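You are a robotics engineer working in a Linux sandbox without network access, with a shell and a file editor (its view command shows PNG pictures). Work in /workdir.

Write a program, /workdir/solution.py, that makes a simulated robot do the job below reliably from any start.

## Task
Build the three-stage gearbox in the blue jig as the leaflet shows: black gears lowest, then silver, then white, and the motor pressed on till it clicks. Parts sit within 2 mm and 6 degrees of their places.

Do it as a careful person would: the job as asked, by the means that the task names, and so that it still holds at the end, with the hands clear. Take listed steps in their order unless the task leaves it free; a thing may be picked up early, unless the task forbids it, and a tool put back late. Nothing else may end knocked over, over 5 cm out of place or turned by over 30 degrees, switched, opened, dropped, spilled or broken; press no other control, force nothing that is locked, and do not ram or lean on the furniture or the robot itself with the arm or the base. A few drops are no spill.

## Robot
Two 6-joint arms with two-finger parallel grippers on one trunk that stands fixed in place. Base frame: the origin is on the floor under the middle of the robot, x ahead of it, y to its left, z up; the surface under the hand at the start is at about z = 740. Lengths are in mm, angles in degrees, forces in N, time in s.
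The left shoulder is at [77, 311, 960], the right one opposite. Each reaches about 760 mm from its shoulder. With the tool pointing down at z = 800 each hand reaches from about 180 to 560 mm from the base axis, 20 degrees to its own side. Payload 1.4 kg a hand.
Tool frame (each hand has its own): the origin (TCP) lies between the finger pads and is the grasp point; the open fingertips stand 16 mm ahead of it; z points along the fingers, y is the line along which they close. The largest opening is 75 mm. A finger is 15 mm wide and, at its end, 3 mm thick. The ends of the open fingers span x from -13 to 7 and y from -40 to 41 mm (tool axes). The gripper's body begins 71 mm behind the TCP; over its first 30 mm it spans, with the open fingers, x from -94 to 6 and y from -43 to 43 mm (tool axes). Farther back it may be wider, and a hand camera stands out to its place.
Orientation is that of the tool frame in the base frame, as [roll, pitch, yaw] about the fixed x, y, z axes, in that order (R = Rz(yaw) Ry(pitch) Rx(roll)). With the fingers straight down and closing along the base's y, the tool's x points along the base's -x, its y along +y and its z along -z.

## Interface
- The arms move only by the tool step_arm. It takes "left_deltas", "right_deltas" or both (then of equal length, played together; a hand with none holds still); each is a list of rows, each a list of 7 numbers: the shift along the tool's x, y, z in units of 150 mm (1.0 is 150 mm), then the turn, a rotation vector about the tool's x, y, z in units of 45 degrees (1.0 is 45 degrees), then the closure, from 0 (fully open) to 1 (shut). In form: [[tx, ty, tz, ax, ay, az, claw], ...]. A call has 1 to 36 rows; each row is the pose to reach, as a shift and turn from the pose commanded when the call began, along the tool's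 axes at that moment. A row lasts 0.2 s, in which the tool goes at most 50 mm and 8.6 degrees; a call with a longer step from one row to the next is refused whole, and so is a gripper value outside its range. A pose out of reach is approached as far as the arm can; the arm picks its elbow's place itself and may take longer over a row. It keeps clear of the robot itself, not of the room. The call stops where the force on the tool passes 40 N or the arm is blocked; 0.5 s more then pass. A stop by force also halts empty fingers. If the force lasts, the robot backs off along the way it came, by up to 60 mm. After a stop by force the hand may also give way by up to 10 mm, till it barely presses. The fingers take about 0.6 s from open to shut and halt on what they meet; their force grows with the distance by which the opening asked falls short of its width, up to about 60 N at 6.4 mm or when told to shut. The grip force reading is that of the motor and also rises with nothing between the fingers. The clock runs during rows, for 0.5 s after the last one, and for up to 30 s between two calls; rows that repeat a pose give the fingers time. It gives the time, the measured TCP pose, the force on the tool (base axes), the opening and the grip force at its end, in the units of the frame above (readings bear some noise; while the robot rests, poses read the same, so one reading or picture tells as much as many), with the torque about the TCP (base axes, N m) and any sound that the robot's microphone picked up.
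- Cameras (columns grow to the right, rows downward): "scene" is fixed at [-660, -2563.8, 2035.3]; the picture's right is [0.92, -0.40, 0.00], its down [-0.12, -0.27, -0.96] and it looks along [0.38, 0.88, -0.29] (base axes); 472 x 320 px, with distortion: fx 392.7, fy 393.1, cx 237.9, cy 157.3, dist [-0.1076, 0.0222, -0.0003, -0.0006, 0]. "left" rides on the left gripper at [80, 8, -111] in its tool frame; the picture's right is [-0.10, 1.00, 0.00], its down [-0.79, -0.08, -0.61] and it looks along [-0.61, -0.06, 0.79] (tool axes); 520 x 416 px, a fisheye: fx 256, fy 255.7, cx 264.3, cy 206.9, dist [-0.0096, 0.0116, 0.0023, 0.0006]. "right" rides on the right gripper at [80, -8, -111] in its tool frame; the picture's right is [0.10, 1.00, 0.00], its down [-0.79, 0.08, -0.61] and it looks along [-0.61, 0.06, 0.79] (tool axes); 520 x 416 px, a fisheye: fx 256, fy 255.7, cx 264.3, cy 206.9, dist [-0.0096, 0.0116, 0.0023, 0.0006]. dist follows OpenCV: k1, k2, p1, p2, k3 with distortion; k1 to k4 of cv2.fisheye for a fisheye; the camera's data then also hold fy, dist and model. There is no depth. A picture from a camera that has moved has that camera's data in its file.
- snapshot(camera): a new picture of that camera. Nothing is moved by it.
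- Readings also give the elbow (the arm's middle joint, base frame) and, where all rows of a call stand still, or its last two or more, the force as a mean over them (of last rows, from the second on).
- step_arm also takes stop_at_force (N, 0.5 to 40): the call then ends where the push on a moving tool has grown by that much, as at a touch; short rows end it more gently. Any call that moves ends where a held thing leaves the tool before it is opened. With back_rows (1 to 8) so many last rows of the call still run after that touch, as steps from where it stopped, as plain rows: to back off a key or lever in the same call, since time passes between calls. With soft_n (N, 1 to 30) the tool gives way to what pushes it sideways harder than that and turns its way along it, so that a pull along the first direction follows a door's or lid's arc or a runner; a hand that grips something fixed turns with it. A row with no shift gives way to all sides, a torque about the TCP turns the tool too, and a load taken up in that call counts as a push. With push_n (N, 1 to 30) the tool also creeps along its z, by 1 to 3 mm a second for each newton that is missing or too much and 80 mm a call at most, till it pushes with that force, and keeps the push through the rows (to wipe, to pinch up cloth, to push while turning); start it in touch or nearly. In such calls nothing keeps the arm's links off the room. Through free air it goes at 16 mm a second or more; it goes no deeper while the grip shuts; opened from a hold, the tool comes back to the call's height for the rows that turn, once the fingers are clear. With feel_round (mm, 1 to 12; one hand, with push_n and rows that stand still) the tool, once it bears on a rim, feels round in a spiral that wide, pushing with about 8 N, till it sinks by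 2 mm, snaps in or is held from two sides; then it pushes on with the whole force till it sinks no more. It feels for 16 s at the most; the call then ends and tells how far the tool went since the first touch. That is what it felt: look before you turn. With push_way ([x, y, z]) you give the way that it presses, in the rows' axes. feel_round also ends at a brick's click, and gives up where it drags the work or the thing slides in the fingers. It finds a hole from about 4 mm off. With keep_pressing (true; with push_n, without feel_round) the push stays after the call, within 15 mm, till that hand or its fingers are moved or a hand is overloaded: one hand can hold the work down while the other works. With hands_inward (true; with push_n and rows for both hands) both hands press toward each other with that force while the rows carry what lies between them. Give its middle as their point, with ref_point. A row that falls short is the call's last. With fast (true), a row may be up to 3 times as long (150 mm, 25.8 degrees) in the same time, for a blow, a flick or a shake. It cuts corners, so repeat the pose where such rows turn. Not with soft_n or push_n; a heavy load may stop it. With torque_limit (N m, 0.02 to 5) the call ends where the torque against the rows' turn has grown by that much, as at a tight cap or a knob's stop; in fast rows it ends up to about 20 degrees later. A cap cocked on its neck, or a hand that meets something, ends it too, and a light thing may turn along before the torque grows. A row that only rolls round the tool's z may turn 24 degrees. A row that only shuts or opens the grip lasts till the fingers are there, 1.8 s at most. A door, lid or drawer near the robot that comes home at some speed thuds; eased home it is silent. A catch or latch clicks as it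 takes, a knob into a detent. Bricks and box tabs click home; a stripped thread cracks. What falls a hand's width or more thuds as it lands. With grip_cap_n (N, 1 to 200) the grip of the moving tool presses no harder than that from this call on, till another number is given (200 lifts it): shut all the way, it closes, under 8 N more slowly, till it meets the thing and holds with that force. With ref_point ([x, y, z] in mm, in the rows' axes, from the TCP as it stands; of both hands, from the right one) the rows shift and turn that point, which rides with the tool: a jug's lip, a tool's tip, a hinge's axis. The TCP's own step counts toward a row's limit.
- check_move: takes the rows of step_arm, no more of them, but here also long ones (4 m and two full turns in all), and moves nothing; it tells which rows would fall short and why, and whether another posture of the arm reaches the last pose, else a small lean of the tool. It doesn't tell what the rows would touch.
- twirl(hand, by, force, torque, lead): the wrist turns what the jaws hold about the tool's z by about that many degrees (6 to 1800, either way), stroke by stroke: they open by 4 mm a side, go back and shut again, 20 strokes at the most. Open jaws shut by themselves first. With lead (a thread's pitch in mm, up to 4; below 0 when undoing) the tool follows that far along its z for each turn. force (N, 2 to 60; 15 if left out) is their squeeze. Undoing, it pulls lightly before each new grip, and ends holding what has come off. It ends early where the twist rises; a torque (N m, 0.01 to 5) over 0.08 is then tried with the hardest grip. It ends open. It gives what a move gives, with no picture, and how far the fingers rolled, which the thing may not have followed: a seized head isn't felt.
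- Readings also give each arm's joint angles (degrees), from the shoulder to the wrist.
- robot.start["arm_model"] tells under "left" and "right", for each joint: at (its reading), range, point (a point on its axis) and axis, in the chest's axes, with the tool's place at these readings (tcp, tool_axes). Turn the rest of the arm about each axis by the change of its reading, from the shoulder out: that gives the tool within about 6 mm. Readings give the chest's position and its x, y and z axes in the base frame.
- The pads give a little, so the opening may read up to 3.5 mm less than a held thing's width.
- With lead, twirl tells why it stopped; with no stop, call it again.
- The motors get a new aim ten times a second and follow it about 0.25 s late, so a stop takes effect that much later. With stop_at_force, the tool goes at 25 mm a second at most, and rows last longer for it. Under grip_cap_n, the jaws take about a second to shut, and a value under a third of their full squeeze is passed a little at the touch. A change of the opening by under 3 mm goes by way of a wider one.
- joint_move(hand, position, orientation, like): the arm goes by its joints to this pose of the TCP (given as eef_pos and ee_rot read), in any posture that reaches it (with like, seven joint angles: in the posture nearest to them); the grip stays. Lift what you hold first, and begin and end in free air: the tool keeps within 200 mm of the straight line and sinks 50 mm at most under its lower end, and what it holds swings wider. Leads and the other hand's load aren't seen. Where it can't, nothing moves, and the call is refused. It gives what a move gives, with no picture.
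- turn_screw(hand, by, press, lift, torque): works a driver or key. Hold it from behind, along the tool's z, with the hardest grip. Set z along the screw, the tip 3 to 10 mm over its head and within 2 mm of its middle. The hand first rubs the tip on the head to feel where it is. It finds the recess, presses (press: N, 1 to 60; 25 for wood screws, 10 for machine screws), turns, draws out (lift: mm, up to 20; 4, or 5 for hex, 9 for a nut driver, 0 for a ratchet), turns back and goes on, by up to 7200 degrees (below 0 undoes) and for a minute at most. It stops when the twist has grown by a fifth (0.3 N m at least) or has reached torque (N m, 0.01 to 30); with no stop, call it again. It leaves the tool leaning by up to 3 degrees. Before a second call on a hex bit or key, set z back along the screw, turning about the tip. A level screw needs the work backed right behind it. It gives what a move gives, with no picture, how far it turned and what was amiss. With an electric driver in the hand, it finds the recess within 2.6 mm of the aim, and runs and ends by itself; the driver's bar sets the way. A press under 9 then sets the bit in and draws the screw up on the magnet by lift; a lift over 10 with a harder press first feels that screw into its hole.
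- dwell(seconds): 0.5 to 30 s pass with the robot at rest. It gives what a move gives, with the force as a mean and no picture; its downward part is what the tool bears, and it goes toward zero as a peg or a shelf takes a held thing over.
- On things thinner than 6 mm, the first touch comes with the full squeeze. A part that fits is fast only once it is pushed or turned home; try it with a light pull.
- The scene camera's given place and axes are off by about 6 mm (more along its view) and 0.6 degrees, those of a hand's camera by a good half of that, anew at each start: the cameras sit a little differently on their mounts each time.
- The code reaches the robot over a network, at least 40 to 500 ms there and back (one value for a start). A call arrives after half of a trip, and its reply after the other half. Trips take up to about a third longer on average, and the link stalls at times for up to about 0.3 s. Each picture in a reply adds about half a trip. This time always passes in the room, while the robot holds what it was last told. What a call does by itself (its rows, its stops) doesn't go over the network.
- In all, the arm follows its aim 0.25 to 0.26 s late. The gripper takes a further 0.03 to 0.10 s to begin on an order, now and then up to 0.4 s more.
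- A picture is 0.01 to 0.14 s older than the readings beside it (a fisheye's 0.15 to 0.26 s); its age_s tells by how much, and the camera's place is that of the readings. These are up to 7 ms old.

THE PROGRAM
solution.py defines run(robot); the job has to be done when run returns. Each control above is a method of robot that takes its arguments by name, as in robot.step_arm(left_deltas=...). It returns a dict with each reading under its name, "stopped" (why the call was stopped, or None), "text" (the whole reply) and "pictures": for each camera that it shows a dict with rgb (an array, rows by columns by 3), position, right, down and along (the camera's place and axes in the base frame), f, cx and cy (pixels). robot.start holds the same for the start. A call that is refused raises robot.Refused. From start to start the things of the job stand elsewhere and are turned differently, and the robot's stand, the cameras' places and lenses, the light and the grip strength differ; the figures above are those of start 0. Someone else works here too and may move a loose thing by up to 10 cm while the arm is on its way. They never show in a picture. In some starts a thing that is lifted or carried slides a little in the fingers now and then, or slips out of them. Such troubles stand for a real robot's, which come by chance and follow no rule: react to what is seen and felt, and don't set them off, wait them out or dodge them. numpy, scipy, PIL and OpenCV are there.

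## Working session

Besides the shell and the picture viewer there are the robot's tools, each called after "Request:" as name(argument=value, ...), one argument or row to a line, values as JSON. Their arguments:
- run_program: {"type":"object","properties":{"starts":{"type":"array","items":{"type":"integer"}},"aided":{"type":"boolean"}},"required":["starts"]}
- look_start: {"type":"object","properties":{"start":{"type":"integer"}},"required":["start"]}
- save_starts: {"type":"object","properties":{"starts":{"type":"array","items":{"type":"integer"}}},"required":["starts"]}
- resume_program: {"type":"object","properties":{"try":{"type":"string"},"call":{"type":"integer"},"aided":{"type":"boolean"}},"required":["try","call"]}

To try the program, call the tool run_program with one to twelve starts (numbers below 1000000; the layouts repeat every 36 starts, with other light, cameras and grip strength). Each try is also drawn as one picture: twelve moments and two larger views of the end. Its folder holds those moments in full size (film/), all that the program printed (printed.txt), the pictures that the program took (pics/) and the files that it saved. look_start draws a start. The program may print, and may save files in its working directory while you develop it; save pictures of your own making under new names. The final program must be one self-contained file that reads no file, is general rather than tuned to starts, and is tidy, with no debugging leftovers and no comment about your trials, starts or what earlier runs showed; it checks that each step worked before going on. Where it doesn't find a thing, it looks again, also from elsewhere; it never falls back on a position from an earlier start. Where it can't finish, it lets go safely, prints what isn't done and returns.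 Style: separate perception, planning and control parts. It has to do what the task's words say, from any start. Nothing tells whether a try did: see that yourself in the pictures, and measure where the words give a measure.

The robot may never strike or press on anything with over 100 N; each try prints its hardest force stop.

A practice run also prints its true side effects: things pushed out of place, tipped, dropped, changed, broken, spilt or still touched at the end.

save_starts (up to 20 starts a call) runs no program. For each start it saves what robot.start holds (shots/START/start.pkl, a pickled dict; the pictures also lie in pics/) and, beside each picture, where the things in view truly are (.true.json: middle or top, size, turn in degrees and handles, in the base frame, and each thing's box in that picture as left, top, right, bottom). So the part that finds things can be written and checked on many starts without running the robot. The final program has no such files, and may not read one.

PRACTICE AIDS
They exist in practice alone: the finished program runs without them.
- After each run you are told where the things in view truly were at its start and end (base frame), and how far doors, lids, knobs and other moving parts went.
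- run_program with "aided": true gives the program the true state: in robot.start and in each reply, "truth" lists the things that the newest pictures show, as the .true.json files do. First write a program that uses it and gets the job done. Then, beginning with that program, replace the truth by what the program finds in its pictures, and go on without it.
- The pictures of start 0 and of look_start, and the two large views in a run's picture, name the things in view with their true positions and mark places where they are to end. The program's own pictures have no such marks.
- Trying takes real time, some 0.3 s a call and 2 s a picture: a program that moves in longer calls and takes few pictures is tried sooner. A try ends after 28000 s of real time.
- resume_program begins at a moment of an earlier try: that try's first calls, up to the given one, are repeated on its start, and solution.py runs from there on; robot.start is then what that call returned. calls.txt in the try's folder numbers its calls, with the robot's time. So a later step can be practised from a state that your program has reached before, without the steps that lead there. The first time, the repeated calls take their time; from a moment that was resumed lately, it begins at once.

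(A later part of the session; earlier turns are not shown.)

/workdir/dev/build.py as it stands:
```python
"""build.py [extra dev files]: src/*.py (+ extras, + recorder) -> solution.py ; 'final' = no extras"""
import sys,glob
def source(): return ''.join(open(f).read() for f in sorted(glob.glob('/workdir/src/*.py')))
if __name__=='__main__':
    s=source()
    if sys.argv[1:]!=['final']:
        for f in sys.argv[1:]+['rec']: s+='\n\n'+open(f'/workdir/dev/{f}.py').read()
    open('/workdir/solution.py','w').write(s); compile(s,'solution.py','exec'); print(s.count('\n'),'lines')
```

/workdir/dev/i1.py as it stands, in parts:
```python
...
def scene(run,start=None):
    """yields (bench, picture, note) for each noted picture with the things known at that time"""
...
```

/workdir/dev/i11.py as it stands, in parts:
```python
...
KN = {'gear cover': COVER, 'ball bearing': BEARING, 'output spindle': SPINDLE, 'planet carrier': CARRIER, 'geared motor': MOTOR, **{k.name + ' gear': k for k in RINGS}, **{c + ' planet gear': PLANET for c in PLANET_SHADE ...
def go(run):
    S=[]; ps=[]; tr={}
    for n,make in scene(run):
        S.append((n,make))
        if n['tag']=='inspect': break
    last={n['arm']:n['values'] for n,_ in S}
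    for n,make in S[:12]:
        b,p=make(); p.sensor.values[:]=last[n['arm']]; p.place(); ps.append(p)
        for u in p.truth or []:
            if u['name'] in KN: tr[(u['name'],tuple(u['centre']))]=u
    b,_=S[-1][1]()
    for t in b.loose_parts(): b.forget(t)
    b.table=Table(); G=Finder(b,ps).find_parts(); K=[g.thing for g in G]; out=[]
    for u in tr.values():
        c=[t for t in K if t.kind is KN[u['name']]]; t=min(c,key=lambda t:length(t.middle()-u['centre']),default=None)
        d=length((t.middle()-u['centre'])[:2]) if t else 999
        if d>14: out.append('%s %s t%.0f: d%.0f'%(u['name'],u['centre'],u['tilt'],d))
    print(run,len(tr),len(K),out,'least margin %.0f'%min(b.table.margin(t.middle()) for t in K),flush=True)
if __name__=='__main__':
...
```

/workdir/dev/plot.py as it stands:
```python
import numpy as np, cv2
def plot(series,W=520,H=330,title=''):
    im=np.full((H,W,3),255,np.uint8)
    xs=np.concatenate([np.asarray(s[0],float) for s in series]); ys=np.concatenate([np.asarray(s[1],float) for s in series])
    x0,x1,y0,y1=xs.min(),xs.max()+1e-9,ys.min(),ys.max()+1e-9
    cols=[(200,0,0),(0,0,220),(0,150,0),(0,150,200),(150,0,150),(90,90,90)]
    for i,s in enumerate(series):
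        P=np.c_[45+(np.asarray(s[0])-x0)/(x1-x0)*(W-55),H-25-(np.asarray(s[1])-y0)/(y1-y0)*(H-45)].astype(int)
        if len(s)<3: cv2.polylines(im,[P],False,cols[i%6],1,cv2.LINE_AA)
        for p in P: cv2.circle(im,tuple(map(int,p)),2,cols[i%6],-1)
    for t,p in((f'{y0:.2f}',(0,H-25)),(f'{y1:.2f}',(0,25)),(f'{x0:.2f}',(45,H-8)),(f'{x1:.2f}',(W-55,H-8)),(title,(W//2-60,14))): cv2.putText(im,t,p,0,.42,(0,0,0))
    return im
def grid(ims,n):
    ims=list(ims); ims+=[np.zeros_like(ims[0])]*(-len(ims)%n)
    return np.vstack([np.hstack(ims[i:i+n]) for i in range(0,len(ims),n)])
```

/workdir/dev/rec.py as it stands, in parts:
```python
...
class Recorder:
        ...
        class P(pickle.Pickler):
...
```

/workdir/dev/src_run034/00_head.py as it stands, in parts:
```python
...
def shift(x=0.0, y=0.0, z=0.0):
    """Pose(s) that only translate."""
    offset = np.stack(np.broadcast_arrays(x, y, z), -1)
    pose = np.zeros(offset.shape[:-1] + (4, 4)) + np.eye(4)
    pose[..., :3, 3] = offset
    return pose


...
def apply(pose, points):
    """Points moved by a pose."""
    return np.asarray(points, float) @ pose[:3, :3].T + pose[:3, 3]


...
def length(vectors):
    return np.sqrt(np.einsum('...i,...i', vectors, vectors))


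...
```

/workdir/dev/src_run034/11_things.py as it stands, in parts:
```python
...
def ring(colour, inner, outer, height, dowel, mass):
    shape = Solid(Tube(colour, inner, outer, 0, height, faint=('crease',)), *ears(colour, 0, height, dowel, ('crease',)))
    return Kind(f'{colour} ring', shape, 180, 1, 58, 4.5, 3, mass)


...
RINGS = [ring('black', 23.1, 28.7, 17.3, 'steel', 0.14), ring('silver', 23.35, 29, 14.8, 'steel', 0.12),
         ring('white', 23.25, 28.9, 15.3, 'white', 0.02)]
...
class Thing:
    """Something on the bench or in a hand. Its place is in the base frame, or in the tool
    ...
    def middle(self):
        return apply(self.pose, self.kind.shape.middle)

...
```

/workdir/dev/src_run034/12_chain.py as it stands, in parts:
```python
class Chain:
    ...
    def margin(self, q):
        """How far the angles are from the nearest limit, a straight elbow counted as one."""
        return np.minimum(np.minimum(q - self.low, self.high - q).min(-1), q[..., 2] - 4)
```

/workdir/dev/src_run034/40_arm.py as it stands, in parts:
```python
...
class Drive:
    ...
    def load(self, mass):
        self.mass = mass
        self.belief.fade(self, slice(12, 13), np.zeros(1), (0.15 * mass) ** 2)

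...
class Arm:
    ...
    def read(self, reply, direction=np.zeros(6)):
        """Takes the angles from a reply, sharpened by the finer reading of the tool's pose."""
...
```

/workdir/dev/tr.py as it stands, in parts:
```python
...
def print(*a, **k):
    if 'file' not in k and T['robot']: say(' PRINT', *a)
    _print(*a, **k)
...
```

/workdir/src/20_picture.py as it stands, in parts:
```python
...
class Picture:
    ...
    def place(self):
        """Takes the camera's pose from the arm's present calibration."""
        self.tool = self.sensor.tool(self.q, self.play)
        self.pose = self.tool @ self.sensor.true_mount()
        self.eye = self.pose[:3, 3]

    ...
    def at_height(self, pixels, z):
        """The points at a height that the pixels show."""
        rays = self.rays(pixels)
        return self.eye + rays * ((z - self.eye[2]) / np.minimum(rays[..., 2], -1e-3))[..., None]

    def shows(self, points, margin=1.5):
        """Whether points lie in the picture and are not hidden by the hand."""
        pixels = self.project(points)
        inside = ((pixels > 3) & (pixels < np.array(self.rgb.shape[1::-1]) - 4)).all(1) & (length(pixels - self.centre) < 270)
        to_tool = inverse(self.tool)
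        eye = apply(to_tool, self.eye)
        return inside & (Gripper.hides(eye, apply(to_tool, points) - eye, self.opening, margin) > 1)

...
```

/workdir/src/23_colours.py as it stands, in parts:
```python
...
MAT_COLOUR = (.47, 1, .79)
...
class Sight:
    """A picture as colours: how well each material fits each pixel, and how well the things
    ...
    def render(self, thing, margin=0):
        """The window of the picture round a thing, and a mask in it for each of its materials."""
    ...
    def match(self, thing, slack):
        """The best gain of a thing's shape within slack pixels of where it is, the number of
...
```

View /workdir/view/a.png

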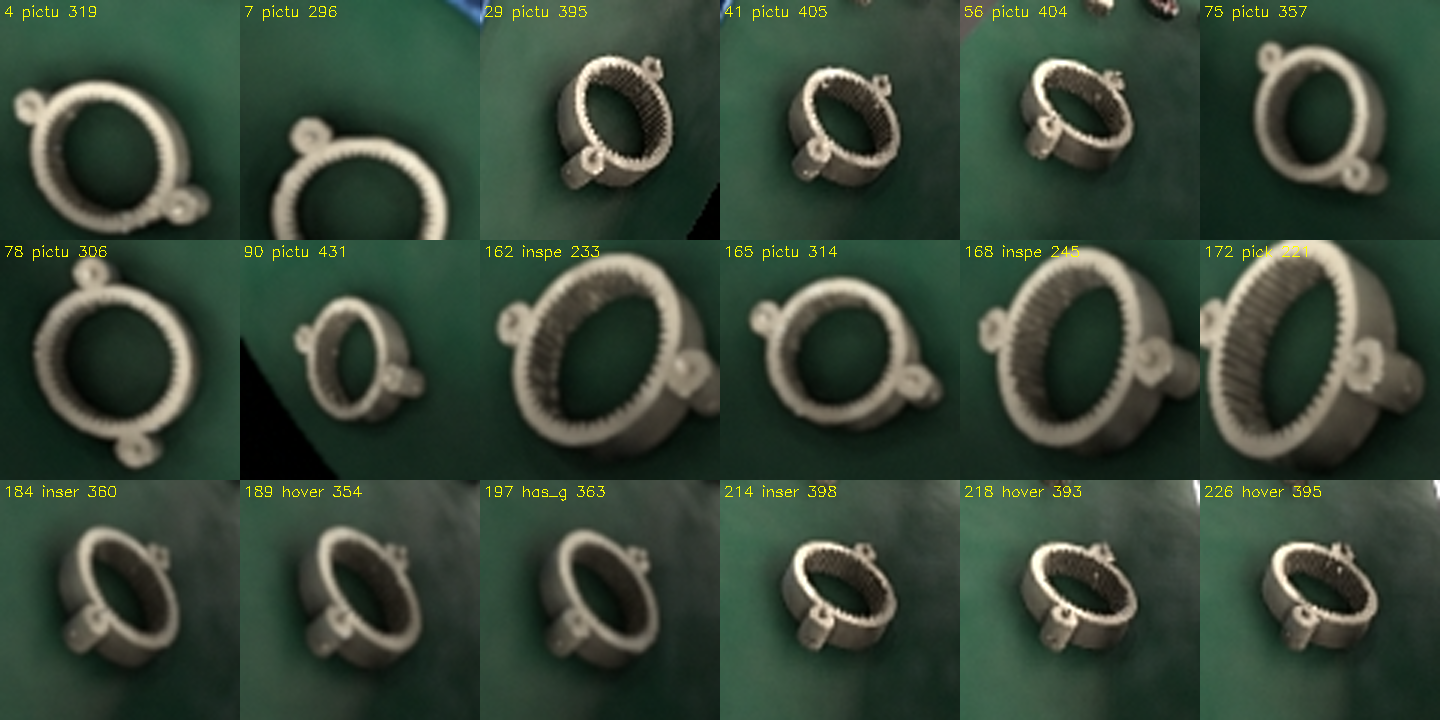

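```bash
cd /workdir; sed -n 267,412p runs/035_start25/trace.txt | cut -c1-150 | grep -vE "settle|see hover (jig|cover)|see insert (jig|cover)" | head -75; sed -n 258,290p runs/035_start27/trace.txt | cut -c1-150 | grep -E "plan|floor|grip"; grep -n "def margin" -A8 src/12_chain.py
```

```text
 577 == STEP 3 spindle clock 1130 cpu 70 []
 577   plan spindle 0.00 [472.  387.2 740. ] yaw 0.0 tilt 0.0 left pitch 36 cost 6.5  
 581      see inspect spindle 0.81/2  [471.  386.5 742. ] yaw 18.8 tilt 0.1 
 581   plan spindle 0.00 [471.  386.5 742. ] yaw 18.8 tilt 0.1 left pitch 36 cost 5.9  
 585      see pick spindle 0.80/5  [470.5 386.8 742. ] yaw 18.7 tilt 0.1 
 586     dip 7.4 -> 8.2  lack 0.18
 587     grip 36.5 -> 41.6 [463.25 387.28 798.32]
 587     take spindle tips 40.3
 592      held spindle 0.82/1 0.82  [ 0.3  0.1 -0.4  0.1  0.1 -0.6] [515.2 -54.3 809.6] yaw -1.5 tilt 1.0 
 592    hover 46 [0. 0.] 0 q [-40.  51.  48.  48. -12. -17.]
 598      held spindle 0.80/1 0.82  [ 0.4 -0.1 -0.1 -0.  -0.  -0.2] [526.9 -47.9 801.3] yaw 0.3 tilt 1.0 
 605     dip 6.1 -> 1.2 [  2.95  -1.67 -45.89  -0.24   0.88   0.79] lack 0.18
 607     press 5 [  2.42  -0.65 -44.93   0.01   1.09   0.85] False
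 608    hover 46 [0. 0.] 0 q [-40.  49.  52.  43. -13. -16.]
 614      held spindle 0.81/1 0.80  [ 0.1 -0.  -0.4 -0.1 -0.3 -0. ] [527.4 -51.4 805.3] yaw -1.0 tilt 1.7 
 621     dip 9.5 -> 5.0 [  4.33  -3.31 -45.37  -0.19   1.37   0.09] lack 0.18
 623     press 5 [  4.78  -3.09 -44.92  -0.19   1.35   0.12] False
 624    hover 46 [-1.3  1. ] 0 q [-40.  49.  53.  43. -14. -17.]
 630      held spindle 0.87/1 0.86  [ 0.2 -0.  -0.1 -0.  -0.2 -0.1] [523.7 -48.2 798.5] yaw 0.8 tilt 1.5 
 638     dip 4.8 -> 0.6 [  1.35  -0.57 -45.3   -0.6    1.95  -0.23] lack 0.18
 640     press 5 [  1.33  -0.34 -44.87  -0.57   2.02  -0.24] False
 641    hover 46 [ 1.3 -1. ] 0 q [-40.  49.  51.  44. -15. -17.]
 647      held spindle 0.86/0 0.86  [ 0.1 -0.  -0.2  0.1  0.2 -0. ] [528.4 -52.7 804.3] yaw -0.0 tilt 1.6 
 648     dip 10.1 -> 6.7 [  1.45  -0.76 -44.28  -0.79   0.8   -0.48] lack 0.18
 650     press 5 [  1.25  -0.37 -44.44  -0.73   0.91  -0.39] False
 651    hover 46 [1.  1.3] 0 q [-40.  51.  49.  46. -14. -17.]
 657      held spindle 0.90/1 0.89  [ 0.1 -0.  -0.1  0.1  0.1 -0.1] [526.2 -47.6 798.3] yaw -0.8 tilt 2.2 
 665     dip 4.5 -> 0.7 [  1.02  -2.45 -44.82  -0.67   1.95   0.51] lack 0.18
 667     press 5 [ -1.38  -0.95 -44.92  -0.34   2.61   0.41] False
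 668    hover 46 [-1.  -1.3] 0 q [-40.  49.  53.  42. -14. -16.]
 675      held spindle 0.84/6 0.85  [-0.   0.  -0.6  0.6  1.7 -0.1] [523.5 -49.9 798.8] yaw -0.7 tilt 1.3 
 683     dip 9.4 -> 5.7 [  3.11  -0.24 -44.58   0.06   0.96   0.1 ] lack 0.18
 685     press 5 [  3.14   0.15 -44.5    0.08   1.07   0.11] False
 685  PRINT The spindle is tried again: it does not go in.
 685  RECOVER {'regrip': False} True
 686     grip 36.5 -> 41.0 [  2.98   0.3  -45.12   0.13   1.14   0.11]
 690      held spindle 0.85/2 0.86  [-0.1  0.1 -0.2  0.3  0.6 -0.1] [519.2 -52.4 810.4] yaw -1.0 tilt 1.0 
 690    hover 46 [0. 0.] 0 q [-40.  48.  52.  43. -13. -18.]
 696      held spindle 0.89/1 0.90  [-0.   0.   0.1  0.1  0.1 -0.1] [526.7 -49.2 801.4] yaw -0.6 tilt 1.5 
 703     dip 9.1 -> 5.6 [  2.66  -1.38 -44.44  -0.3    1.18   0.32] lack 0.18
 705     press 5 [  2.46  -1.51 -44.43  -0.32   1.26   0.28] False
 706    hover 46 [0. 0.] 0 q [-40.  46.  58.  38. -14. -17.]
 712      held spindle 0.84/0 0.87  [-0.1  0.  -0.1  0.1  0.1 -0. ] [524.3 -48.2 798.4] yaw 0.7 tilt 1.3 
 720     dip 3.9 -> 0.6 [  0.71  -0.42 -44.38  -0.81   1.63  -0.13] lack 0.18
 722     press 5 [  0.27   0.13 -44.33  -0.54   2.04  -0.16] False
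 723    hover 46 [-1.3  1. ] 0 q [-41.  46.  58.  37. -16. -17.]
 729      held spindle 0.87/1 0.88  [-0.   0.  -0.1  0.1  0.2 -0. ] [524.2 -49.  799.3] yaw 0.0 tilt 1.6 
 736     dip 5.7 -> 2.2 [  4.22  -2.54 -44.49  -0.44   1.82  -0.19] lack 0.18
 738     press 5 [  4.28  -2.25 -44.55  -0.32   1.95  -0.18] False
 739    hover 46 [ 1.3 -1. ] 0 q [-41.  45.  60.  35. -15. -17.]
 745      held spindle 0.87/0 0.88  [-0.   0.  -0.1  0.1  0.2 -0. ] [527.1 -51.2 801.9] yaw -0.1 tilt 1.5 
 752     dip 5.7 -> 2.2 [  0.58   0.66 -44.43  -0.92   1.56   0.18] lack 0.18
 754     press 5 [  0.54   1.24 -44.5   -0.87   1.62   0.22] False
 755    hover 46 [1.  1.3] 0 q [-41.  47.  57.  37. -15. -17.]
 760      held spindle 0.89/0 0.88  [-0.  0.  0.  0.  0. -0.] [526.  -48.4 798.1] yaw -0.5 tilt 2.7 
 766     dip 8.2 -> 4.7 [  0.22  -1.67 -44.45  -0.83   1.38  -0.25] lack 0.18
 768     press 5 [  0.08  -1.18 -44.68  -0.78   1.47  -0.23] False
 769    hover 46 [-1.  -1.3] 0 q [-41.  47.  58.  38. -15. -17.]
 776      held spindle 0.82/0 0.84  [ 0.   0.  -0.1  0.   0.  -0. ] [522.  -48.8 801. ] yaw -1.2 tilt 1.6 
 784     dip 6.8 -> 3.3 [  3.94  -0.76 -44.43  -0.59   0.97  -0.51] lack 0.18
 786     press 5 [  3.79  -0.45 -44.29  -0.61   1.03  -0.49] False
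 786  PRINT The spindle is tried again: it does not go in.
 786  RECOVER {'regrip': True} True
 787     grip 36.5 -> 41.0 [  3.61  -0.27 -45.    -0.55   1.11  -0.5 ]
 791      held spindle 0.84/1 0.87  [ 0. -0.  0.  0. -0. -0.] [409.5   3.3 757.6] yaw -20.3 tilt 1.6 
 796     dip 7.6 -> 4.1 [110.39 -53.11  14.83   0.02   0.03  19.39] lack 0.18
 797     grip 57.0 -> 57.3 [408.55   8.12 795.54]
 798   plan spindle 0.00 [416.4   1.8 740. ] yaw -20.0 tilt 0.0 right pitch 15 cost 0.6  
 802      see inspect spindle 0.84/0  [413.2   3.4 740.1] yaw -16.7 tilt 0.2 
 802   plan spindle 0.00 [413.2   3.4 740.1] yaw -16.7 tilt 0.2 right pitch 15 cost 0.5  
 806      see pick spindle 0.77/13  [412.9   4.5 740.2] yaw -17.0 tilt 0.2 
 808     dip 8.4 -> 8.2  lack 0.26
 809     grip 36.5 -> 42.2 [410.94   3.51 798.25]
 809     take spindle tips 41.4
 813      held spindle 0.76/2 0.77  [ 0.5  0.1 -0.3  0.3 -0.5 -0.9] [525.9 -54.  812.6] yaw -1.7 tilt 0.5 
 426  RECOVER {'regrip': True} False
 427     grip 29.0 -> 28.3 [477.78 -48.72 766.59]
 431   plan planet -0.91 [475.8 -48.2 744. ] yaw 0.0 tilt 0.0 right pitch 36 cost 100.0  RAKE
 435      see inspect planet 0.71/4  [476.4 -48.2 744. ] yaw -0.0 tilt 0.0 
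 435   plan planet -0.93 [476.4 -48.2 744. ] yaw -0.0 tilt 0.0 right pitch 18 cost 100.0  RAKE
 437     grip 0.0 -> 0.3 [483.93 -42.89 810.85]
 442     grip 75.0 -> 74.8 [447.66 -64.76 810.66]
 445   plan planet -0.91 [455.3 -70.4 744. ] yaw 0.0 tilt 0.0 right pitch 8 cost 0.5  
 449      see inspect planet 0.83/1  [457.3 -71.6 744. ] yaw 0.0 tilt 0.0 
 449   plan planet -0.89 [457.3 -71.6 744. ] yaw 0.0 tilt 0.0 right pitch 8 cost 0.5  
 452      see inspect planet 0.85/0  [455.3 -72.4 744. ] yaw -0.0 tilt 0.0 
 452   plan planet -1.04 [455.3 -72.4 744. ] yaw -0.0 tilt 0.0 right pitch 8 cost 0.5  
 455      see pick planet 0.75/1  [455.4 -72.1 744. ] yaw -0.0 tilt 0.0 
 459     floor -0.3
 460     grip 8.5 -> 13.4 [454.73 -72.54 760.5 ]
 460     take planet tips 0.0
 464      see insert planet 0.00/inf BAD
 464      see insert planet 0.00/inf BAD
 464      held planet 0.55/1 0.55  [ 0.3  0.3  0.  -0.   0.   0. ] [364.1  37.  825.6] yaw -117.8 tilt 0.2 
 469      see hover planet 0.00/inf BAD
75:    def margin(self, q):
76-        """How far the angles are from the nearest limit, a straight elbow counted as one."""
77-        return np.minimum(np.minimum(q - self.low, self.high - q).min(-1), q[..., 2] - 4)
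```

```bash
cd /workdir; python3 - <<'E'
import glob,re,collections,json,numpy as np
W=collections.defaultdict(list)
for f in sorted(glob.glob('runs/03[1-5]_start*/trace.txt')):
    L=open(f).read().split('\n')
    for a,b in zip(L,L[1:]):
        m=re.search(r'grip ([\d.]+) -> ([\d.]+)',a); t=re.search(r'take (.*) tips',b)
        if m and t: W[t.group(1)].append((float(m.group(2)),f[5:-10]))
for k,v in W.items():
    v.sort(); x=np.array([a for a,_ in v]); print(k,len(v),np.percentile(x,[1,5,50,95,99]).round(1),v[:5],v[-2:])
D=[]
for d in glob.glob('shots/*/'):
    seen={}
    for f in glob.glob(d+'pics/*.true.json'):
        for t in json.load(open(f))['things']: seen[(t['name'],tuple(t['centre']))]=t
    T=list(seen.values())
    for p in T:
        if 'planet gear' in p['name']:
            for r in T:
                if 'ring gear' in r['name'] or 'cover' in r['name'] or 'motor' in r['name']:
                    D.append((round(float(np.hypot(*(np.array(p['centre'])-r['centre'])[:2]))),d,r['name']))
print(sorted(D)[:8])
E
```

```text
cover 46 [56.5 56.6 56.9 57.2 57.4] [(56.5, '033_start128'), (56.6, '031_start77'), (56.6, '031_start83'), (56.6, '033_start116'), (56.6, '034_start157')] [(57.3, '033_start120'), (57.4, '035_start27')]
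bearing 48 [24.1 24.2 24.6 24.8 24.9] [(24.0, '031_start83'), (24.2, '031_start88'), (24.2, '031_start90'), (24.2, '033_start114'), (24.3, '031_start74')] [(24.8, '035_start33'), (24.9, '034_start149')]
spindle 47 [41.  41.2 41.7 41.9 42.2] [(41.0, '034_start148'), (41.1, '033_start125'), (41.2, '034_start151'), (41.2, '035_start32'), (41.3, '031_start83')] [(42.1, '035_start29'), (42.2, '035_start25')]
planet 383 [13.1 13.2 13.6 14.  14.2] [(12.2, '035_start35'), (13.0, '033_start125'), (13.0, '035_start28'), (13.1, '031_start73'), (13.1, '031_start74')] [(14.5, '035_start24'), (16.8, '033_start123')]
black ring 40 [56.6 56.7 57.  57.5 57.6] [(56.6, '034_start158'), (56.7, '031_start88'), (56.7, '035_start34'), (56.8, '033_start116'), (56.8, '033_start125')] [(57.5, '035_start32'), (57.6, '034_start148')]
carrier 84 [41.1 41.2 41.5 41.9 42.1] [(41.0, '031_start73'), (41.1, '031_start90'), (41.1, '033_start114'), (41.1, '034_start158'), (41.2, '033_start116')] [(42.1, '035_start25'), (42.3, '034_start148')]
silver ring 50 [56.5 56.7 56.9 57.4 57.5] [(56.5, '034_start157'), (56.5, '034_start161'), (56.7, '031_start83'), (56.7, '033_start111'), (56.7, '034_start151')] [(57.4, '035_start26'), (57.6, '034_start153')]
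white ring 36 [56.1 56.3 56.7 56.9 57. ] [(56.1, '031_start73'), (56.2, '031_start83'), (56.3, '031_start88'), (56.3, '035_start28'), (56.3, '035_start32')] [(56.9, '035_start31'), (57.0, '035_start34')]
motor 35 [36.8 36.9 37.3 37.6 37.7] [(36.8, '035_start28'), (36.9, '031_start83'), (36.9, '035_start24'), (37.0, '031_start90'), (37.0, '033_start114')] [(37.7, '031_start94'), (37.7, '035_start26')]
[(64, 'shots/5/', 'black ring gear'), (65, 'shots/10/', 'black ring gear'), (70, 'shots/13/', 'black ring gear'), (77, 'shots/22/', 'black ring gear'), (77, 'shots/5/', 'white ring gear'), (78, 'shots/12/', 'black ring gear'), (80, 'shots/20/', 'black ring gear'), (80, 'shots/6/', 'silver ring gear')]
```

```bash
cd /workdir; sed -n 275,330p runs/035_start25/trace.txt | cut -c1-150 | grep -E "settle|dip|hover 46"; cat dev/tr.py | sed -n 1,200p | grep -n "settle" ; python3 - <<'E'
import glob,re,numpy as np
for f in sorted(glob.glob('/workdir/runs/03[45]_start*/trace.txt')):
    L=open(f).read().split('\n'); R=[]
    for i,l in enumerate(L):
        m=re.search(r'settle ([\d.]+) in (\d+)',l)
        if m and 'dip' in L[i+1] and 'held' in L[i-1]: R.append((float(m.group(1)),int(m.group(2))))
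    R=np.array(R); print(f[14:-10],len(R),'med %.2f p90 %.2f  tries %.1f  >1.2: %d'%(np.median(R[:,0]),np.percentile(R[:,0],90),R[:,1].mean(),(R[:,0]>1.2).sum()))
E
```

```text
 592    hover 46 [0. 0.] 0 q [-40.  51.  48.  48. -12. -17.]
 596      settle 2.15 in 3 [ 6.89 -0.06  1.73 -0.16 -0.76  0.21] [ 2.09 -1.31  1.27 -0.48  0.58 -0.53]
 604      settle 2.12 in 6 [ 0.18 -3.65  1.88 -0.62  0.53 -0.66] [ 2.3  -1.66  2.83 -0.31  0.71  0.78]
 605     dip 6.1 -> 1.2 [  2.95  -1.67 -45.89  -0.24   0.88   0.79] lack 0.18
 608    hover 46 [0. 0.] 0 q [-40.  49.  52.  43. -13. -16.]
 612      settle 0.90 in 3 [ 4.13 -0.08 -2.78  0.08 -0.04  0.21] [ 0.03  0.7  -3.06 -0.27  1.03  0.64]
 620      settle 2.26 in 6 [-0.37 -0.22 -2.08 -0.27  1.32  0.63] [ 1.72 -1.12 -0.54  0.05  1.67  0.08]
 621     dip 9.5 -> 5.0 [  4.33  -3.31 -45.37  -0.19   1.37   0.09] lack 0.18
 624    hover 46 [-1.3  1. ] 0 q [-40.  49.  53.  43. -14. -17.]
 628      settle 1.89 in 3 [ 5.67  0.49  0.2  -0.02 -0.15  0.32] [ 2.41 -1.14  3.43 -0.19  1.05 -1.13]
 637      settle 0.94 in 6 [ 5.03  1.72  0.34  0.22 -0.28  0.15] [ 1.11 -0.46  4.14 -0.87  1.61 -0.28]
 638     dip 4.8 -> 0.6 [  1.35  -0.57 -45.3   -0.6    1.95  -0.23] lack 0.18
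 641    hover 46 [ 1.3 -1. ] 0 q [-40.  49.  51.  44. -15. -17.]
 645      settle 1.16 in 3 [ 5.21  0.57 -0.82  0.01 -0.2   0.11] [ 0.17  1.21 -2.22 -0.31  1.42 -0.35]
 647      settle 0.46 in 0 [-0.1   0.12 -1.16 -0.49  1.2  -0.43] [-0.1   0.12 -1.16 -0.49  1.2  -0.43]
 648     dip 10.1 -> 6.7 [  1.45  -0.76 -44.28  -0.79   0.8   -0.48] lack 0.18
 651    hover 46 [1.  1.3] 0 q [-40.  51.  49.  46. -14. -17.]
 655      settle 2.09 in 3 [3.9  3.09 0.06 0.07 0.05 0.28] [ 2.17 -2.2   4.34 -1.56  1.52  0.25]
 664      settle 2.23 in 6 [ 5.36  1.09  1.2   0.01 -0.31  0.19] [ 2.74 -1.86  4.49 -0.9   1.7   0.49]
 665     dip 4.5 -> 0.7 [  1.02  -2.45 -44.82  -0.67   1.95   0.51] lack 0.18
 668    hover 46 [-1.  -1.3] 0 q [-40.  49.  53.  42. -14. -16.]
 672      settle 1.77 in 3 [ 5.07  1.54 -0.06  0.23 -0.33  0.34] [ 1.72 -1.54  2.16 -0.66  0.82  0.02]
 682      settle 0.37 in 6 [ 6.42 -2.77  5.03 -0.39 -0.88 -0.1 ] [-0.07  0.04 -0.4   0.3   1.22  0.16]
 683     dip 9.4 -> 5.7 [  3.11  -0.24 -44.58   0.06   0.96   0.1 ] lack 0.18
51:@hook(Arm, 'settle')
53:    n = len(T['robot'].log); e0 = a.error(goal, point); e = f(a, goal, point, *r, **k); say('     settle %.2f in %d' % (e, len(T['robot'].log) - n), e0, a.error(goal, point)); return e
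034_start148 19 med 0.42 p90 0.58  tries 3.3  >1.2: 1
034_start149 26 med 0.48 p90 6.57  tries 3.5  >1.2: 6
034_start151 23 med 0.39 p90 0.71  tries 2.3  >1.2: 0
034_start153 20 med 0.43 p90 1.04  tries 3.4  >1.2: 1
034_start157 20 med 0.42 p90 0.59  tries 2.9  >1.2: 0
034_start158 19 med 0.39 p90 0.64  tries 1.8  >1.2: 0
034_start159 19 med 0.40 p90 0.51  tries 2.8  >1.2: 0
034_start161 21 med 0.41 p90 0.82  tries 2.0  >1.2: 1
034_start163 5 med 0.36 p90 0.59  tries 2.0  >1.2: 0
034_start164 19 med 0.37 p90 0.55  tries 2.6  >1.2: 0
034_start165 19 med 0.36 p90 0.43  tries 1.5  >1.2: 0
034_start167 18 med 0.35 p90 0.46  tries 2.3  >1.2: 0
035_start24 19 med 0.32 p90 0.47  tries 1.7  >1.2: 1
035_start25 28 med 0.61 p90 2.03  tries 4.0  >1.2: 7
035_start26 21 med 0.40 p90 0.45  tries 1.2  >1.2: 0
035_start27 19 med 0.40 p90 0.43  tries 2.2  >1.2: 0
035_start28 22 med 0.38 p90 0.70  tries 1.9  >1.2: 0
035_start29 21 med 0.41 p90 0.91  tries 2.8  >1.2: 2
035_start30 19 med 0.40 p90 0.57  tries 2.2  >1.2: 0
035_start31 20 med 0.37 p90 0.88  tries 2.9  >1.2: 1
035_start32 20 med 0.41 p90 0.55  tries 2.2  >1.2: 0
035_start33 18 med 0.38 p90 0.44  tries 1.9  >1.2: 0
035_start34 22 med 0.42 p90 0.74  tries 2.9  >1.2: 1
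035_start35 68 med 0.69 p90 1.98  tries 3.7  >1.2: 22
```

```bash
cd /workdir/dev; cat > k2.py <<'E'
"""colour statistics of the white ring's pixels in survey pictures"""
from i11 import *
import glob
def colours(p):
    red,green,blue=cv2.split(p.rgb*np.float32(MAT_COLOUR/p.sensor.mat_colour)); level=(red+green+blue)/3
    return np.dstack([np.log(level+.08),(green-red)/(level+.12),(blue-green)/(level+.12)])
def go(run):
    S=[]; ring=None
    for n,make in scene(run):
        S.append((n,make))
        if n['tag']=='inspect': break
    last={n['arm']:n['values'] for n,_ in S}
    for n,make in scene(run):
        if n['tag']=='pick' and n['things'] and n['things'][0][0]=='white ring': ring=n['things'][0][1]; break
    if run=='035_start27': ring=shift(248,-195,740)
    if ring is None: return
    out=[]; G=[]
    for n,make in S[:12]:
        b,p=make(); p.sensor.values[:]=last[n['arm']]; p.place(); t=Thing(RINGS[2],ring)
        if length(t.middle()-p.eye)>420 or not p.shows(apply(ring,t.kind.shape.rims),3).all(): continue
        s=Sight(p); g,c,mid=s.match(t,6); t=Thing(t.kind,shift(*p.at_height(mid,t.middle()[2])-t.middle())@ring)
        w,m=s.render(t); m=cv2.erode(np.uint8(sum(m.values())),np.ones((3,3)))>0; out.append(colours(p)[w][m]); G.append(g/(c+10))
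    if out:
        C=np.vstack(out); d=C[C[:,0]<0.3]
        print(run,ring[:3,3].round(),'dens',np.round(G,1),'lev',np.percentile(C[:,0],[10,50,90]).round(2),'dark %.2f'%(len(d)/len(C)),np.median(d,0).round(2) if len(d) else '',np.std(d,0).round(2) if len(d) else '',flush=True)
if __name__=='__main__':
    from multiprocessing import Pool
    with Pool(2) as P: P.map(go,sys.argv[1:],1)
E
time python3 k2.py $(cd ../runs; ls -d 03[45]_start*)
```

```text
034_start148 [ 469. -382.  740.] dens [2.3] lev [0.38 1.03 1.25] dark 0.07 [ 0.17 -0.03 -0.12] [0.28 0.02 0.05]
034_start149 [ 487. -431.  740.] dens [2.4] lev [0.42 0.85 0.85] dark 0.05 [ 0.18  0.05 -0.1 ] [0.15 0.03 0.02]
034_start151 [ 455. -551.  739.] dens [2.4 2.2] lev [0.25 0.66 0.98] dark 0.13 [ 0.19 -0.02 -0.09] [0.11 0.02 0.01]
034_start159 [373. -18. 740.] dens [2.5] lev [0.21 0.8  0.97] dark 0.16 [ 0.15  0.01 -0.11] [0.14 0.01 0.01]
034_start161 [ 363. -420.  741.] dens [2.7 2.6] lev [0.36 0.61 0.69] dark 0.07 [ 0.24  0.08 -0.1 ] [0.06 0.02 0.01]
034_start164 [ 318. -201.  741.] dens [2.8 2.9 2.2] lev [0.16 0.82 1.  ] dark 0.14 [ 0.06  0.07 -0.12] [0.19 0.02 0.02]
034_start165 [ 272. -235.  740.] dens [-3.] lev [-0.89 -0.73 -0.56] dark 1.00 [-0.73  0.5  -0.19] [0.13 0.05 0.04]
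034_start167 [ 266. -438.  740.] dens [2.8] lev [0.59 0.78 0.86] dark 0.00 [ 0.18  0.05 -0.1 ] [0.05 0.01 0.  ]
035_start26 [ 462. -649.  740.] dens [2.4 2. ] lev [0.14 0.81 1.  ] dark 0.18 [ 0.11 -0.03 -0.12] [0.18 0.02 0.03]
035_start28 [ 556. -137.  741.] dens [2.9 2.6 2.9] lev [0.31 0.72 0.88] dark 0.09 [ 0.23  0.08 -0.09] [0.1  0.04 0.01]
035_start30 [ 311. -341.  740.] dens [2.5 2.4] lev [0.09 0.62 0.88] dark 0.19 [ 0.07 -0.06 -0.09] [0.27 0.03 0.04]
035_start32 [ 443. -346.  741.] dens [2.6 2.7] lev [0.28 0.73 0.91] dark 0.12 [ 0.22 -0.   -0.09] [0.07 0.01 0.01]
035_start31 [ 369. -300.  740.] dens [2.7 2.5 2.7] lev [0.36 0.78 0.91] dark 0.06 [ 0.23 -0.   -0.08] [0.08 0.02 0.01]
035_start33 [ 315. -171.  740.] dens [2.3 2.3 2.2] lev [0.06 0.77 1.  ] dark 0.19 [ 0.04  0.03 -0.1 ] [0.24 0.03 0.02]
035_start34 [ 411. -274.  740.] dens [2.2 2.1 2.1] lev [0.44 0.87 1.05] dark 0.05 [ 0.14 -0.08 -0.09] [0.2  0.02 0.01]
real	0m27.613s
user	0m50.075s
sys	0m1.787s
```

```bash
cd /workdir/dev; cat > k3.py <<'E'
from k2 import *
run=sys.argv[1]; lo,hi=int(sys.argv[2]),int(sys.argv[3]); ring=shift(float(sys.argv[4]),float(sys.argv[5]),740)
S=list(scene(run)); last={n['arm']:n['values'] for n,_ in S if n['call']<max(hi,200)}
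ims=[]
for n,make in S:
    if not lo<=n['call']+1<=hi or n['tag']!='pictures': continue
    b,p=make(); p.sensor.values[:]=last[n['arm']]; p.place(); t=Thing(RINGS[2],ring)
    if length(t.middle()-p.eye)>520 or not p.shows(apply(ring,t.kind.shape.rims),3).any(): continue
    s=Sight(p); g,c,mid=s.match(t,8); t=Thing(t.kind,shift(*p.at_height(mid,t.middle()[2])-t.middle())@ring)
    w,m=s.render(t); m=cv2.erode(np.uint8(sum(m.values())),np.ones((3,3)))>0; C=colours(p)[w][m]
    print(n['call']+1,n['arm'],'d %.0f shown %.2f'%(length(t.middle()-p.eye),p.shows(apply(ring,t.kind.shape.rims),3).mean()),'gain %.0f/%.0f'%(g,c),t.middle().round(),np.percentile(C[:,0],[10,50,90]).round(2) if len(C) else '',np.median(C,0).round(2) if len(C) else '',p.sensor.mat_colour)
    ims.append(bgr(p.rgb,1))
cv2.imwrite('/workdir/view/a.png',grid(ims[:6],3))
E
python3 k3.py 035_start27 0 110 248 -195; python3 k3.py 035_start27 921 1023 248 -195
```

```text
4 right d 316 shown 0.79 gain 1509/975 [ 248. -195.  750.] [-0.78  0.23  0.69] [ 0.23  0.05 -0.07] [ 58. 111.  83.]
7 right d 292 shown 0.54 gain 877/460 [ 248. -195.  750.] [-0.59  0.65  0.87] [ 0.65  0.08 -0.07] [49. 92. 69.]
19 right d 387 shown 0.08 gain 67/87 [ 252. -188.  750.] [-0.67 -0.36  0.68] [-0.36  0.22 -0.17] [ 59. 114.  85.]
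26 left d 459 shown 1.00 gain 307/593 [ 246. -200.  750.] [-0.75  0.11  0.87] [ 0.11  0.07 -0.09] [48. 89. 66.]
29 left d 395 shown 0.75 gain 402/847 [ 246. -200.  750.] [-0.98 -0.12  0.7 ] [-0.12  0.11 -0.09] [ 58. 102.  76.]
41 left d 402 shown 1.00 gain 178/832 [ 247. -198.  750.] [-0.81 -0.1   0.75] [-0.1   0.09 -0.1 ] [52. 94. 70.]
47 left d 345 shown 0.45 gain 359/483 [ 248. -195.  750.] [-2.53 -0.29  0.64] [-0.29  0.04 -0.08] [50. 92. 68.]
50 left d 401 shown 0.65 gain 321/637 [ 250. -201.  750.] [-0.69 -0.09  0.8 ] [-0.09  0.07 -0.1 ] [44. 81. 60.]
53 left d 439 shown 0.32 gain 83/191 [ 238. -199.  750.] [-0.66 -0.48  0.67] [-0.48  0.1  -0.06] [53. 95. 71.]
56 left d 406 shown 0.98 gain 294/805 [ 246. -200.  750.] [-0.68 -0.02  0.86] [-0.02  0.1  -0.11] [49. 87. 65.]
69 right d 310 shown 0.01 gain 0/0 [ 247. -195.  750.] [-2.53 -2.39  0.73] [-2.39  0.01  0.  ] [45. 88. 65.]
75 right d 354 shown 1.00 gain 1159/939 [ 247. -194.  750.] [-0.7   0.18  0.68] [ 0.18  0.02 -0.07] [ 50. 100.  74.]
78 right d 302 shown 1.00 gain 1511/960 [ 246. -196.  750.] [-0.85  0.34  0.78] [ 0.34  0.06 -0.08] [46. 88. 66.]
90 right d 428 shown 0.58 gain 853/557 [ 247. -195.  750.] [-0.77  0.07  0.56] [ 0.07  0.01 -0.09] [ 51. 102.  76.]
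97 left d 461 shown 0.20 gain 33/81 [ 239. -184.  750.] [-2.53 -1.01  0.12] [-1.01  0.08 -0.09] [51. 94. 70.]
925 right d 331 shown 1.00 gain 1234/982 [ 247. -194.  750.] [-0.84  0.23  0.64] [ 0.23  0.02 -0.07] [ 50. 100.  74.]
928 right d 294 shown 0.88 gain 1097/749 [ 248. -195.  750.] [-0.9   0.42  0.9 ] [ 0.42  0.06 -0.07] [41. 78. 58.]
941 right d 404 shown 1.00 gain 865/864 [ 248. -193.  750.] [-0.67  0.07  0.58] [ 0.07  0.03 -0.08] [ 55. 108.  80.]
948 left d 434 shown 1.00 gain 416/726 [ 246. -199.  750.] [-0.73  0.05  0.87] [ 0.05  0.08 -0.1 ] [51. 93. 69.]
988 right d 336 shown 0.59 gain 1099/768 [ 248. -195.  750.] [-0.67  0.31  0.67] [ 0.31  0.03 -0.06] [ 54. 106.  78.]
991 right d 295 shown 0.59 gain 1134/571 [ 247. -194.  750.] [-0.49  0.5   0.77] [ 0.5   0.01 -0.05] [47. 94. 69.]
1011 left d 498 shown 1.00 gain 167/342 [ 248. -199.  750.] [-0.68  0.    0.78] [ 0.    0.09 -0.09] [54. 98. 73.]
```

View /workdir/view/a.png

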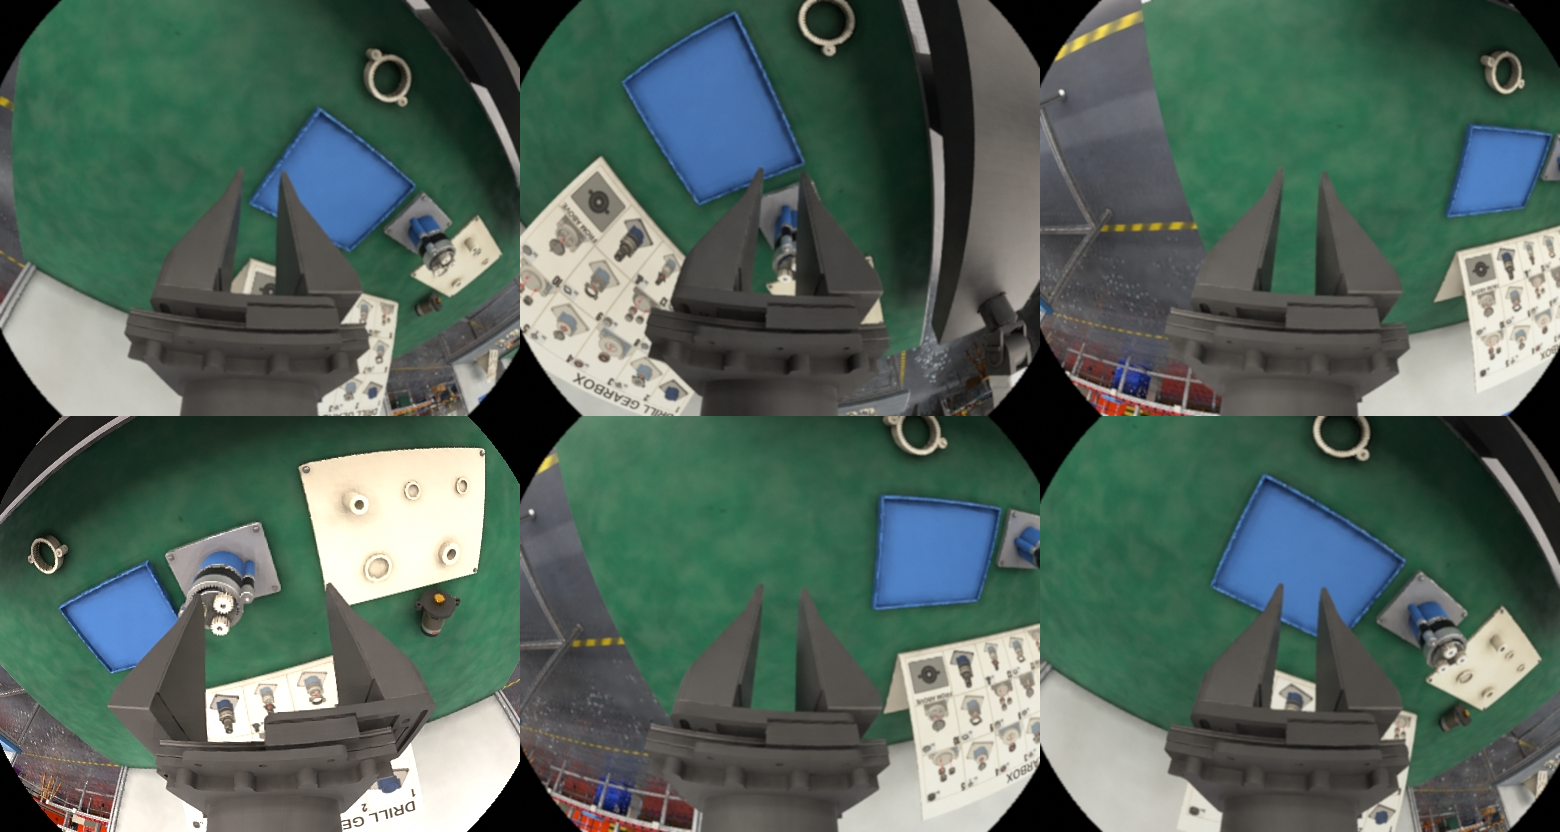

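Request:
save_starts(
  starts=[24,26,28,29,30,31,32,33,34],
)

```text
shots/24: start.pkl, pics/000_scene.true.json, pics/000_right.true.json, pics/000_left.true.json
shots/26: start.pkl, pics/000_scene.true.json, pics/000_right.true.json, pics/000_left.true.json
shots/28: start.pkl, pics/000_scene.true.json, pics/000_right.true.json, pics/000_left.true.json
shots/29: start.pkl, pics/000_scene.true.json, pics/000_right.true.json, pics/000_left.true.json
shots/30: start.pkl, pics/000_scene.true.json, pics/000_right.true.json, pics/000_left.true.json
shots/31: start.pkl, pics/000_scene.true.json, pics/000_right.true.json, pics/000_left.true.json
shots/32: start.pkl, pics/000_scene.true.json, pics/000_right.true.json, pics/000_left.true.json
shots/33: start.pkl, pics/000_scene.true.json, pics/000_right.true.json, pics/000_left.true.json
shots/34: start.pkl, pics/000_scene.true.json, pics/000_right.true.json, pics/000_left.true.json
```

```bash
cd /workdir/dev; cp -r ../src src_run035; python3 - <<'E'
s=open('i11.py').read()
s=s.replace("    b,_=S[-1][1]()","""    if not tr:
        import json,glob
        for f in glob.glob('/workdir/shots/%s/pics/*.true.json'%run.split('start')[1]):
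            for u in json.load(open(f))['things']:
                if u['name'] in KN: tr[(u['name'],tuple(u['centre']))]=u
        if run=='035_start27': tr[0]=dict(name='white ring gear',centre=[248,-195,750],tilt=0)
    b,_=S[-1][1]()""").replace("print(run,len(tr),len(K),out,'least margin %.0f'%min(b.table.margin(t.middle()) for t in K),flush=True)","print(run,len(tr),len(K),out,[t.middle()[:2].round() for t in K if t.kind is RINGS[2]],flush=True)")
open('i11.py','w').write(s)
E
cat lib.py | head -20; python3 build.py tr >/dev/null; time python3 i11.py $(cd ../runs; ls -d 03[345]_start*) | sort > /tmp/base.txt; cut -c1-230 /tmp/base.txt
```

```text
import os; os.environ['OMP_NUM_THREADS']=os.environ['OPENBLAS_NUM_THREADS']='1'
import sys,glob,pickle,time,json; sys.path.insert(0,'/workdir/dev')
for _f in sorted(glob.glob('/workdir/src/*.py')): exec(compile(open(_f).read(),_f,'exec'))
from plot import grid,plot
np.set_printoptions(precision=2,suppress=True,linewidth=200)
def mkpic(data,sen,play,opening):
    p=Picture(data,sen,opening); p.q=data['q']; p.play=play; p.place(); return p
def load(run,start=None):
    st,log,notes=pickle.load(open(f'/workdir/runs/{run}/rec.pkl','rb'))
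    st0=load_start(start) if start else st; arms={n:Arm(FakeStart(st0),n,Belief()) for n in('right','left')}; last=dict(left=st,right=st)
    for l in log:
        if isinstance(l[2],dict):
            for n in arms:
                if n+'_eef_pos' in l[2]: last[n]=l[2]
            for n,p in (l[2].get('pictures') or {}).items():
                p['rgb']=cv2.imdecode(p['rgb'],1)
                if n in arms: arms[n].read(last[n]); p['q']=arms[n].q
    return st,log,notes
def bgr(p,gamma=.75): return np.ascontiguousarray((255*(np.asarray(p)[...,::-1]/255.)**gamma).astype(np.uint8))
class FakeStart:
033_start108 18 18 [] [array([ 503., -503.])]
033_start111 18 18 [] [array([ 377., -271.])]
033_start113 18 18 [] [array([ 487., -431.])]
033_start114 17 18 [] [array([ 339., -232.])]
033_start116 17 18 [] [array([ 301., -370.])]
033_start118 18 18 [] [array([ 299., -477.])]
033_start120 18 17 ['white ring gear [225.0, -347.0, 750.0] t0: d999'] []
033_start122 18 18 [] [array([ 277., -355.])]
033_start123 18 18 [] [array([371., -13.])]
033_start125 18 18 [] [array([ 363., -419.])]
033_start127 18 18 [] [array([ 268., -334.])]
033_start128 17 18 [] [array([ 320., -200.])]
034_start148 17 18 [] [array([ 467., -383.])]
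034_start149 18 18 [] [array([ 488., -432.])]
034_start151 18 18 [] [array([ 452., -556.])]
034_start153 18 18 [] [array([ 355., -357.])]
034_start157 17 18 [] [array([ 280., -318.])]
034_start158 18 18 [] [array([ 279., -360.])]
034_start159 18 18 [] [array([372., -19.])]
034_start161 18 18 [] [array([ 365., -422.])]
034_start163 18 18 [] [array([ 270., -335.])]
034_start164 17 18 [] [array([ 318., -199.])]
034_start165 18 18 [] [array([ 280., -333.])]
034_start167 18 18 ['silver planet gear [480.0, -672.0, 745.0] t0: d63', 'white ring gear [267.0, -436.0, 750.0] t0: d562'] [array([447.,  96.])]
035_start24 16 18 [] [array([ 239., -272.])]
035_start25 16 18 [] [array([ 399., -260.])]
035_start26 16 18 [] [array([ 464., -650.])]
035_start27 17 17 ['gear cover [217.0, 325.0, 759.0] t0: d999', 'ball bearing [229.0, -360.0, 744.0] t0: d35', 'silver planet gear [189.0, -388.0, 745.0] t0: d108', 'white ring gear [248, -195, 750] t0: d520'] [array([411., 298.])
035_start28 16 18 [] [array([ 561., -135.])]
035_start29 16 18 [] [array([ 709., -477.])]
035_start30 16 18 [] [array([ 309., -346.])]
035_start31 16 18 [] [array([ 370., -298.])]
035_start32 16 18 [] [array([ 449., -347.])]
035_start33 16 18 ['black planet gear [231.0, -352.0, 745.0] t0: d75'] [array([ 314., -173.])]
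035_start34 16 18 [] [array([ 408., -276.])]
035_start35 16 17 ['silver planet gear [223.0, -377.0, 745.0] t0: d81'] [array([ 228., -144.])]
real	2m6.613s
user	4m2.798s
sys	0m2.076s
```

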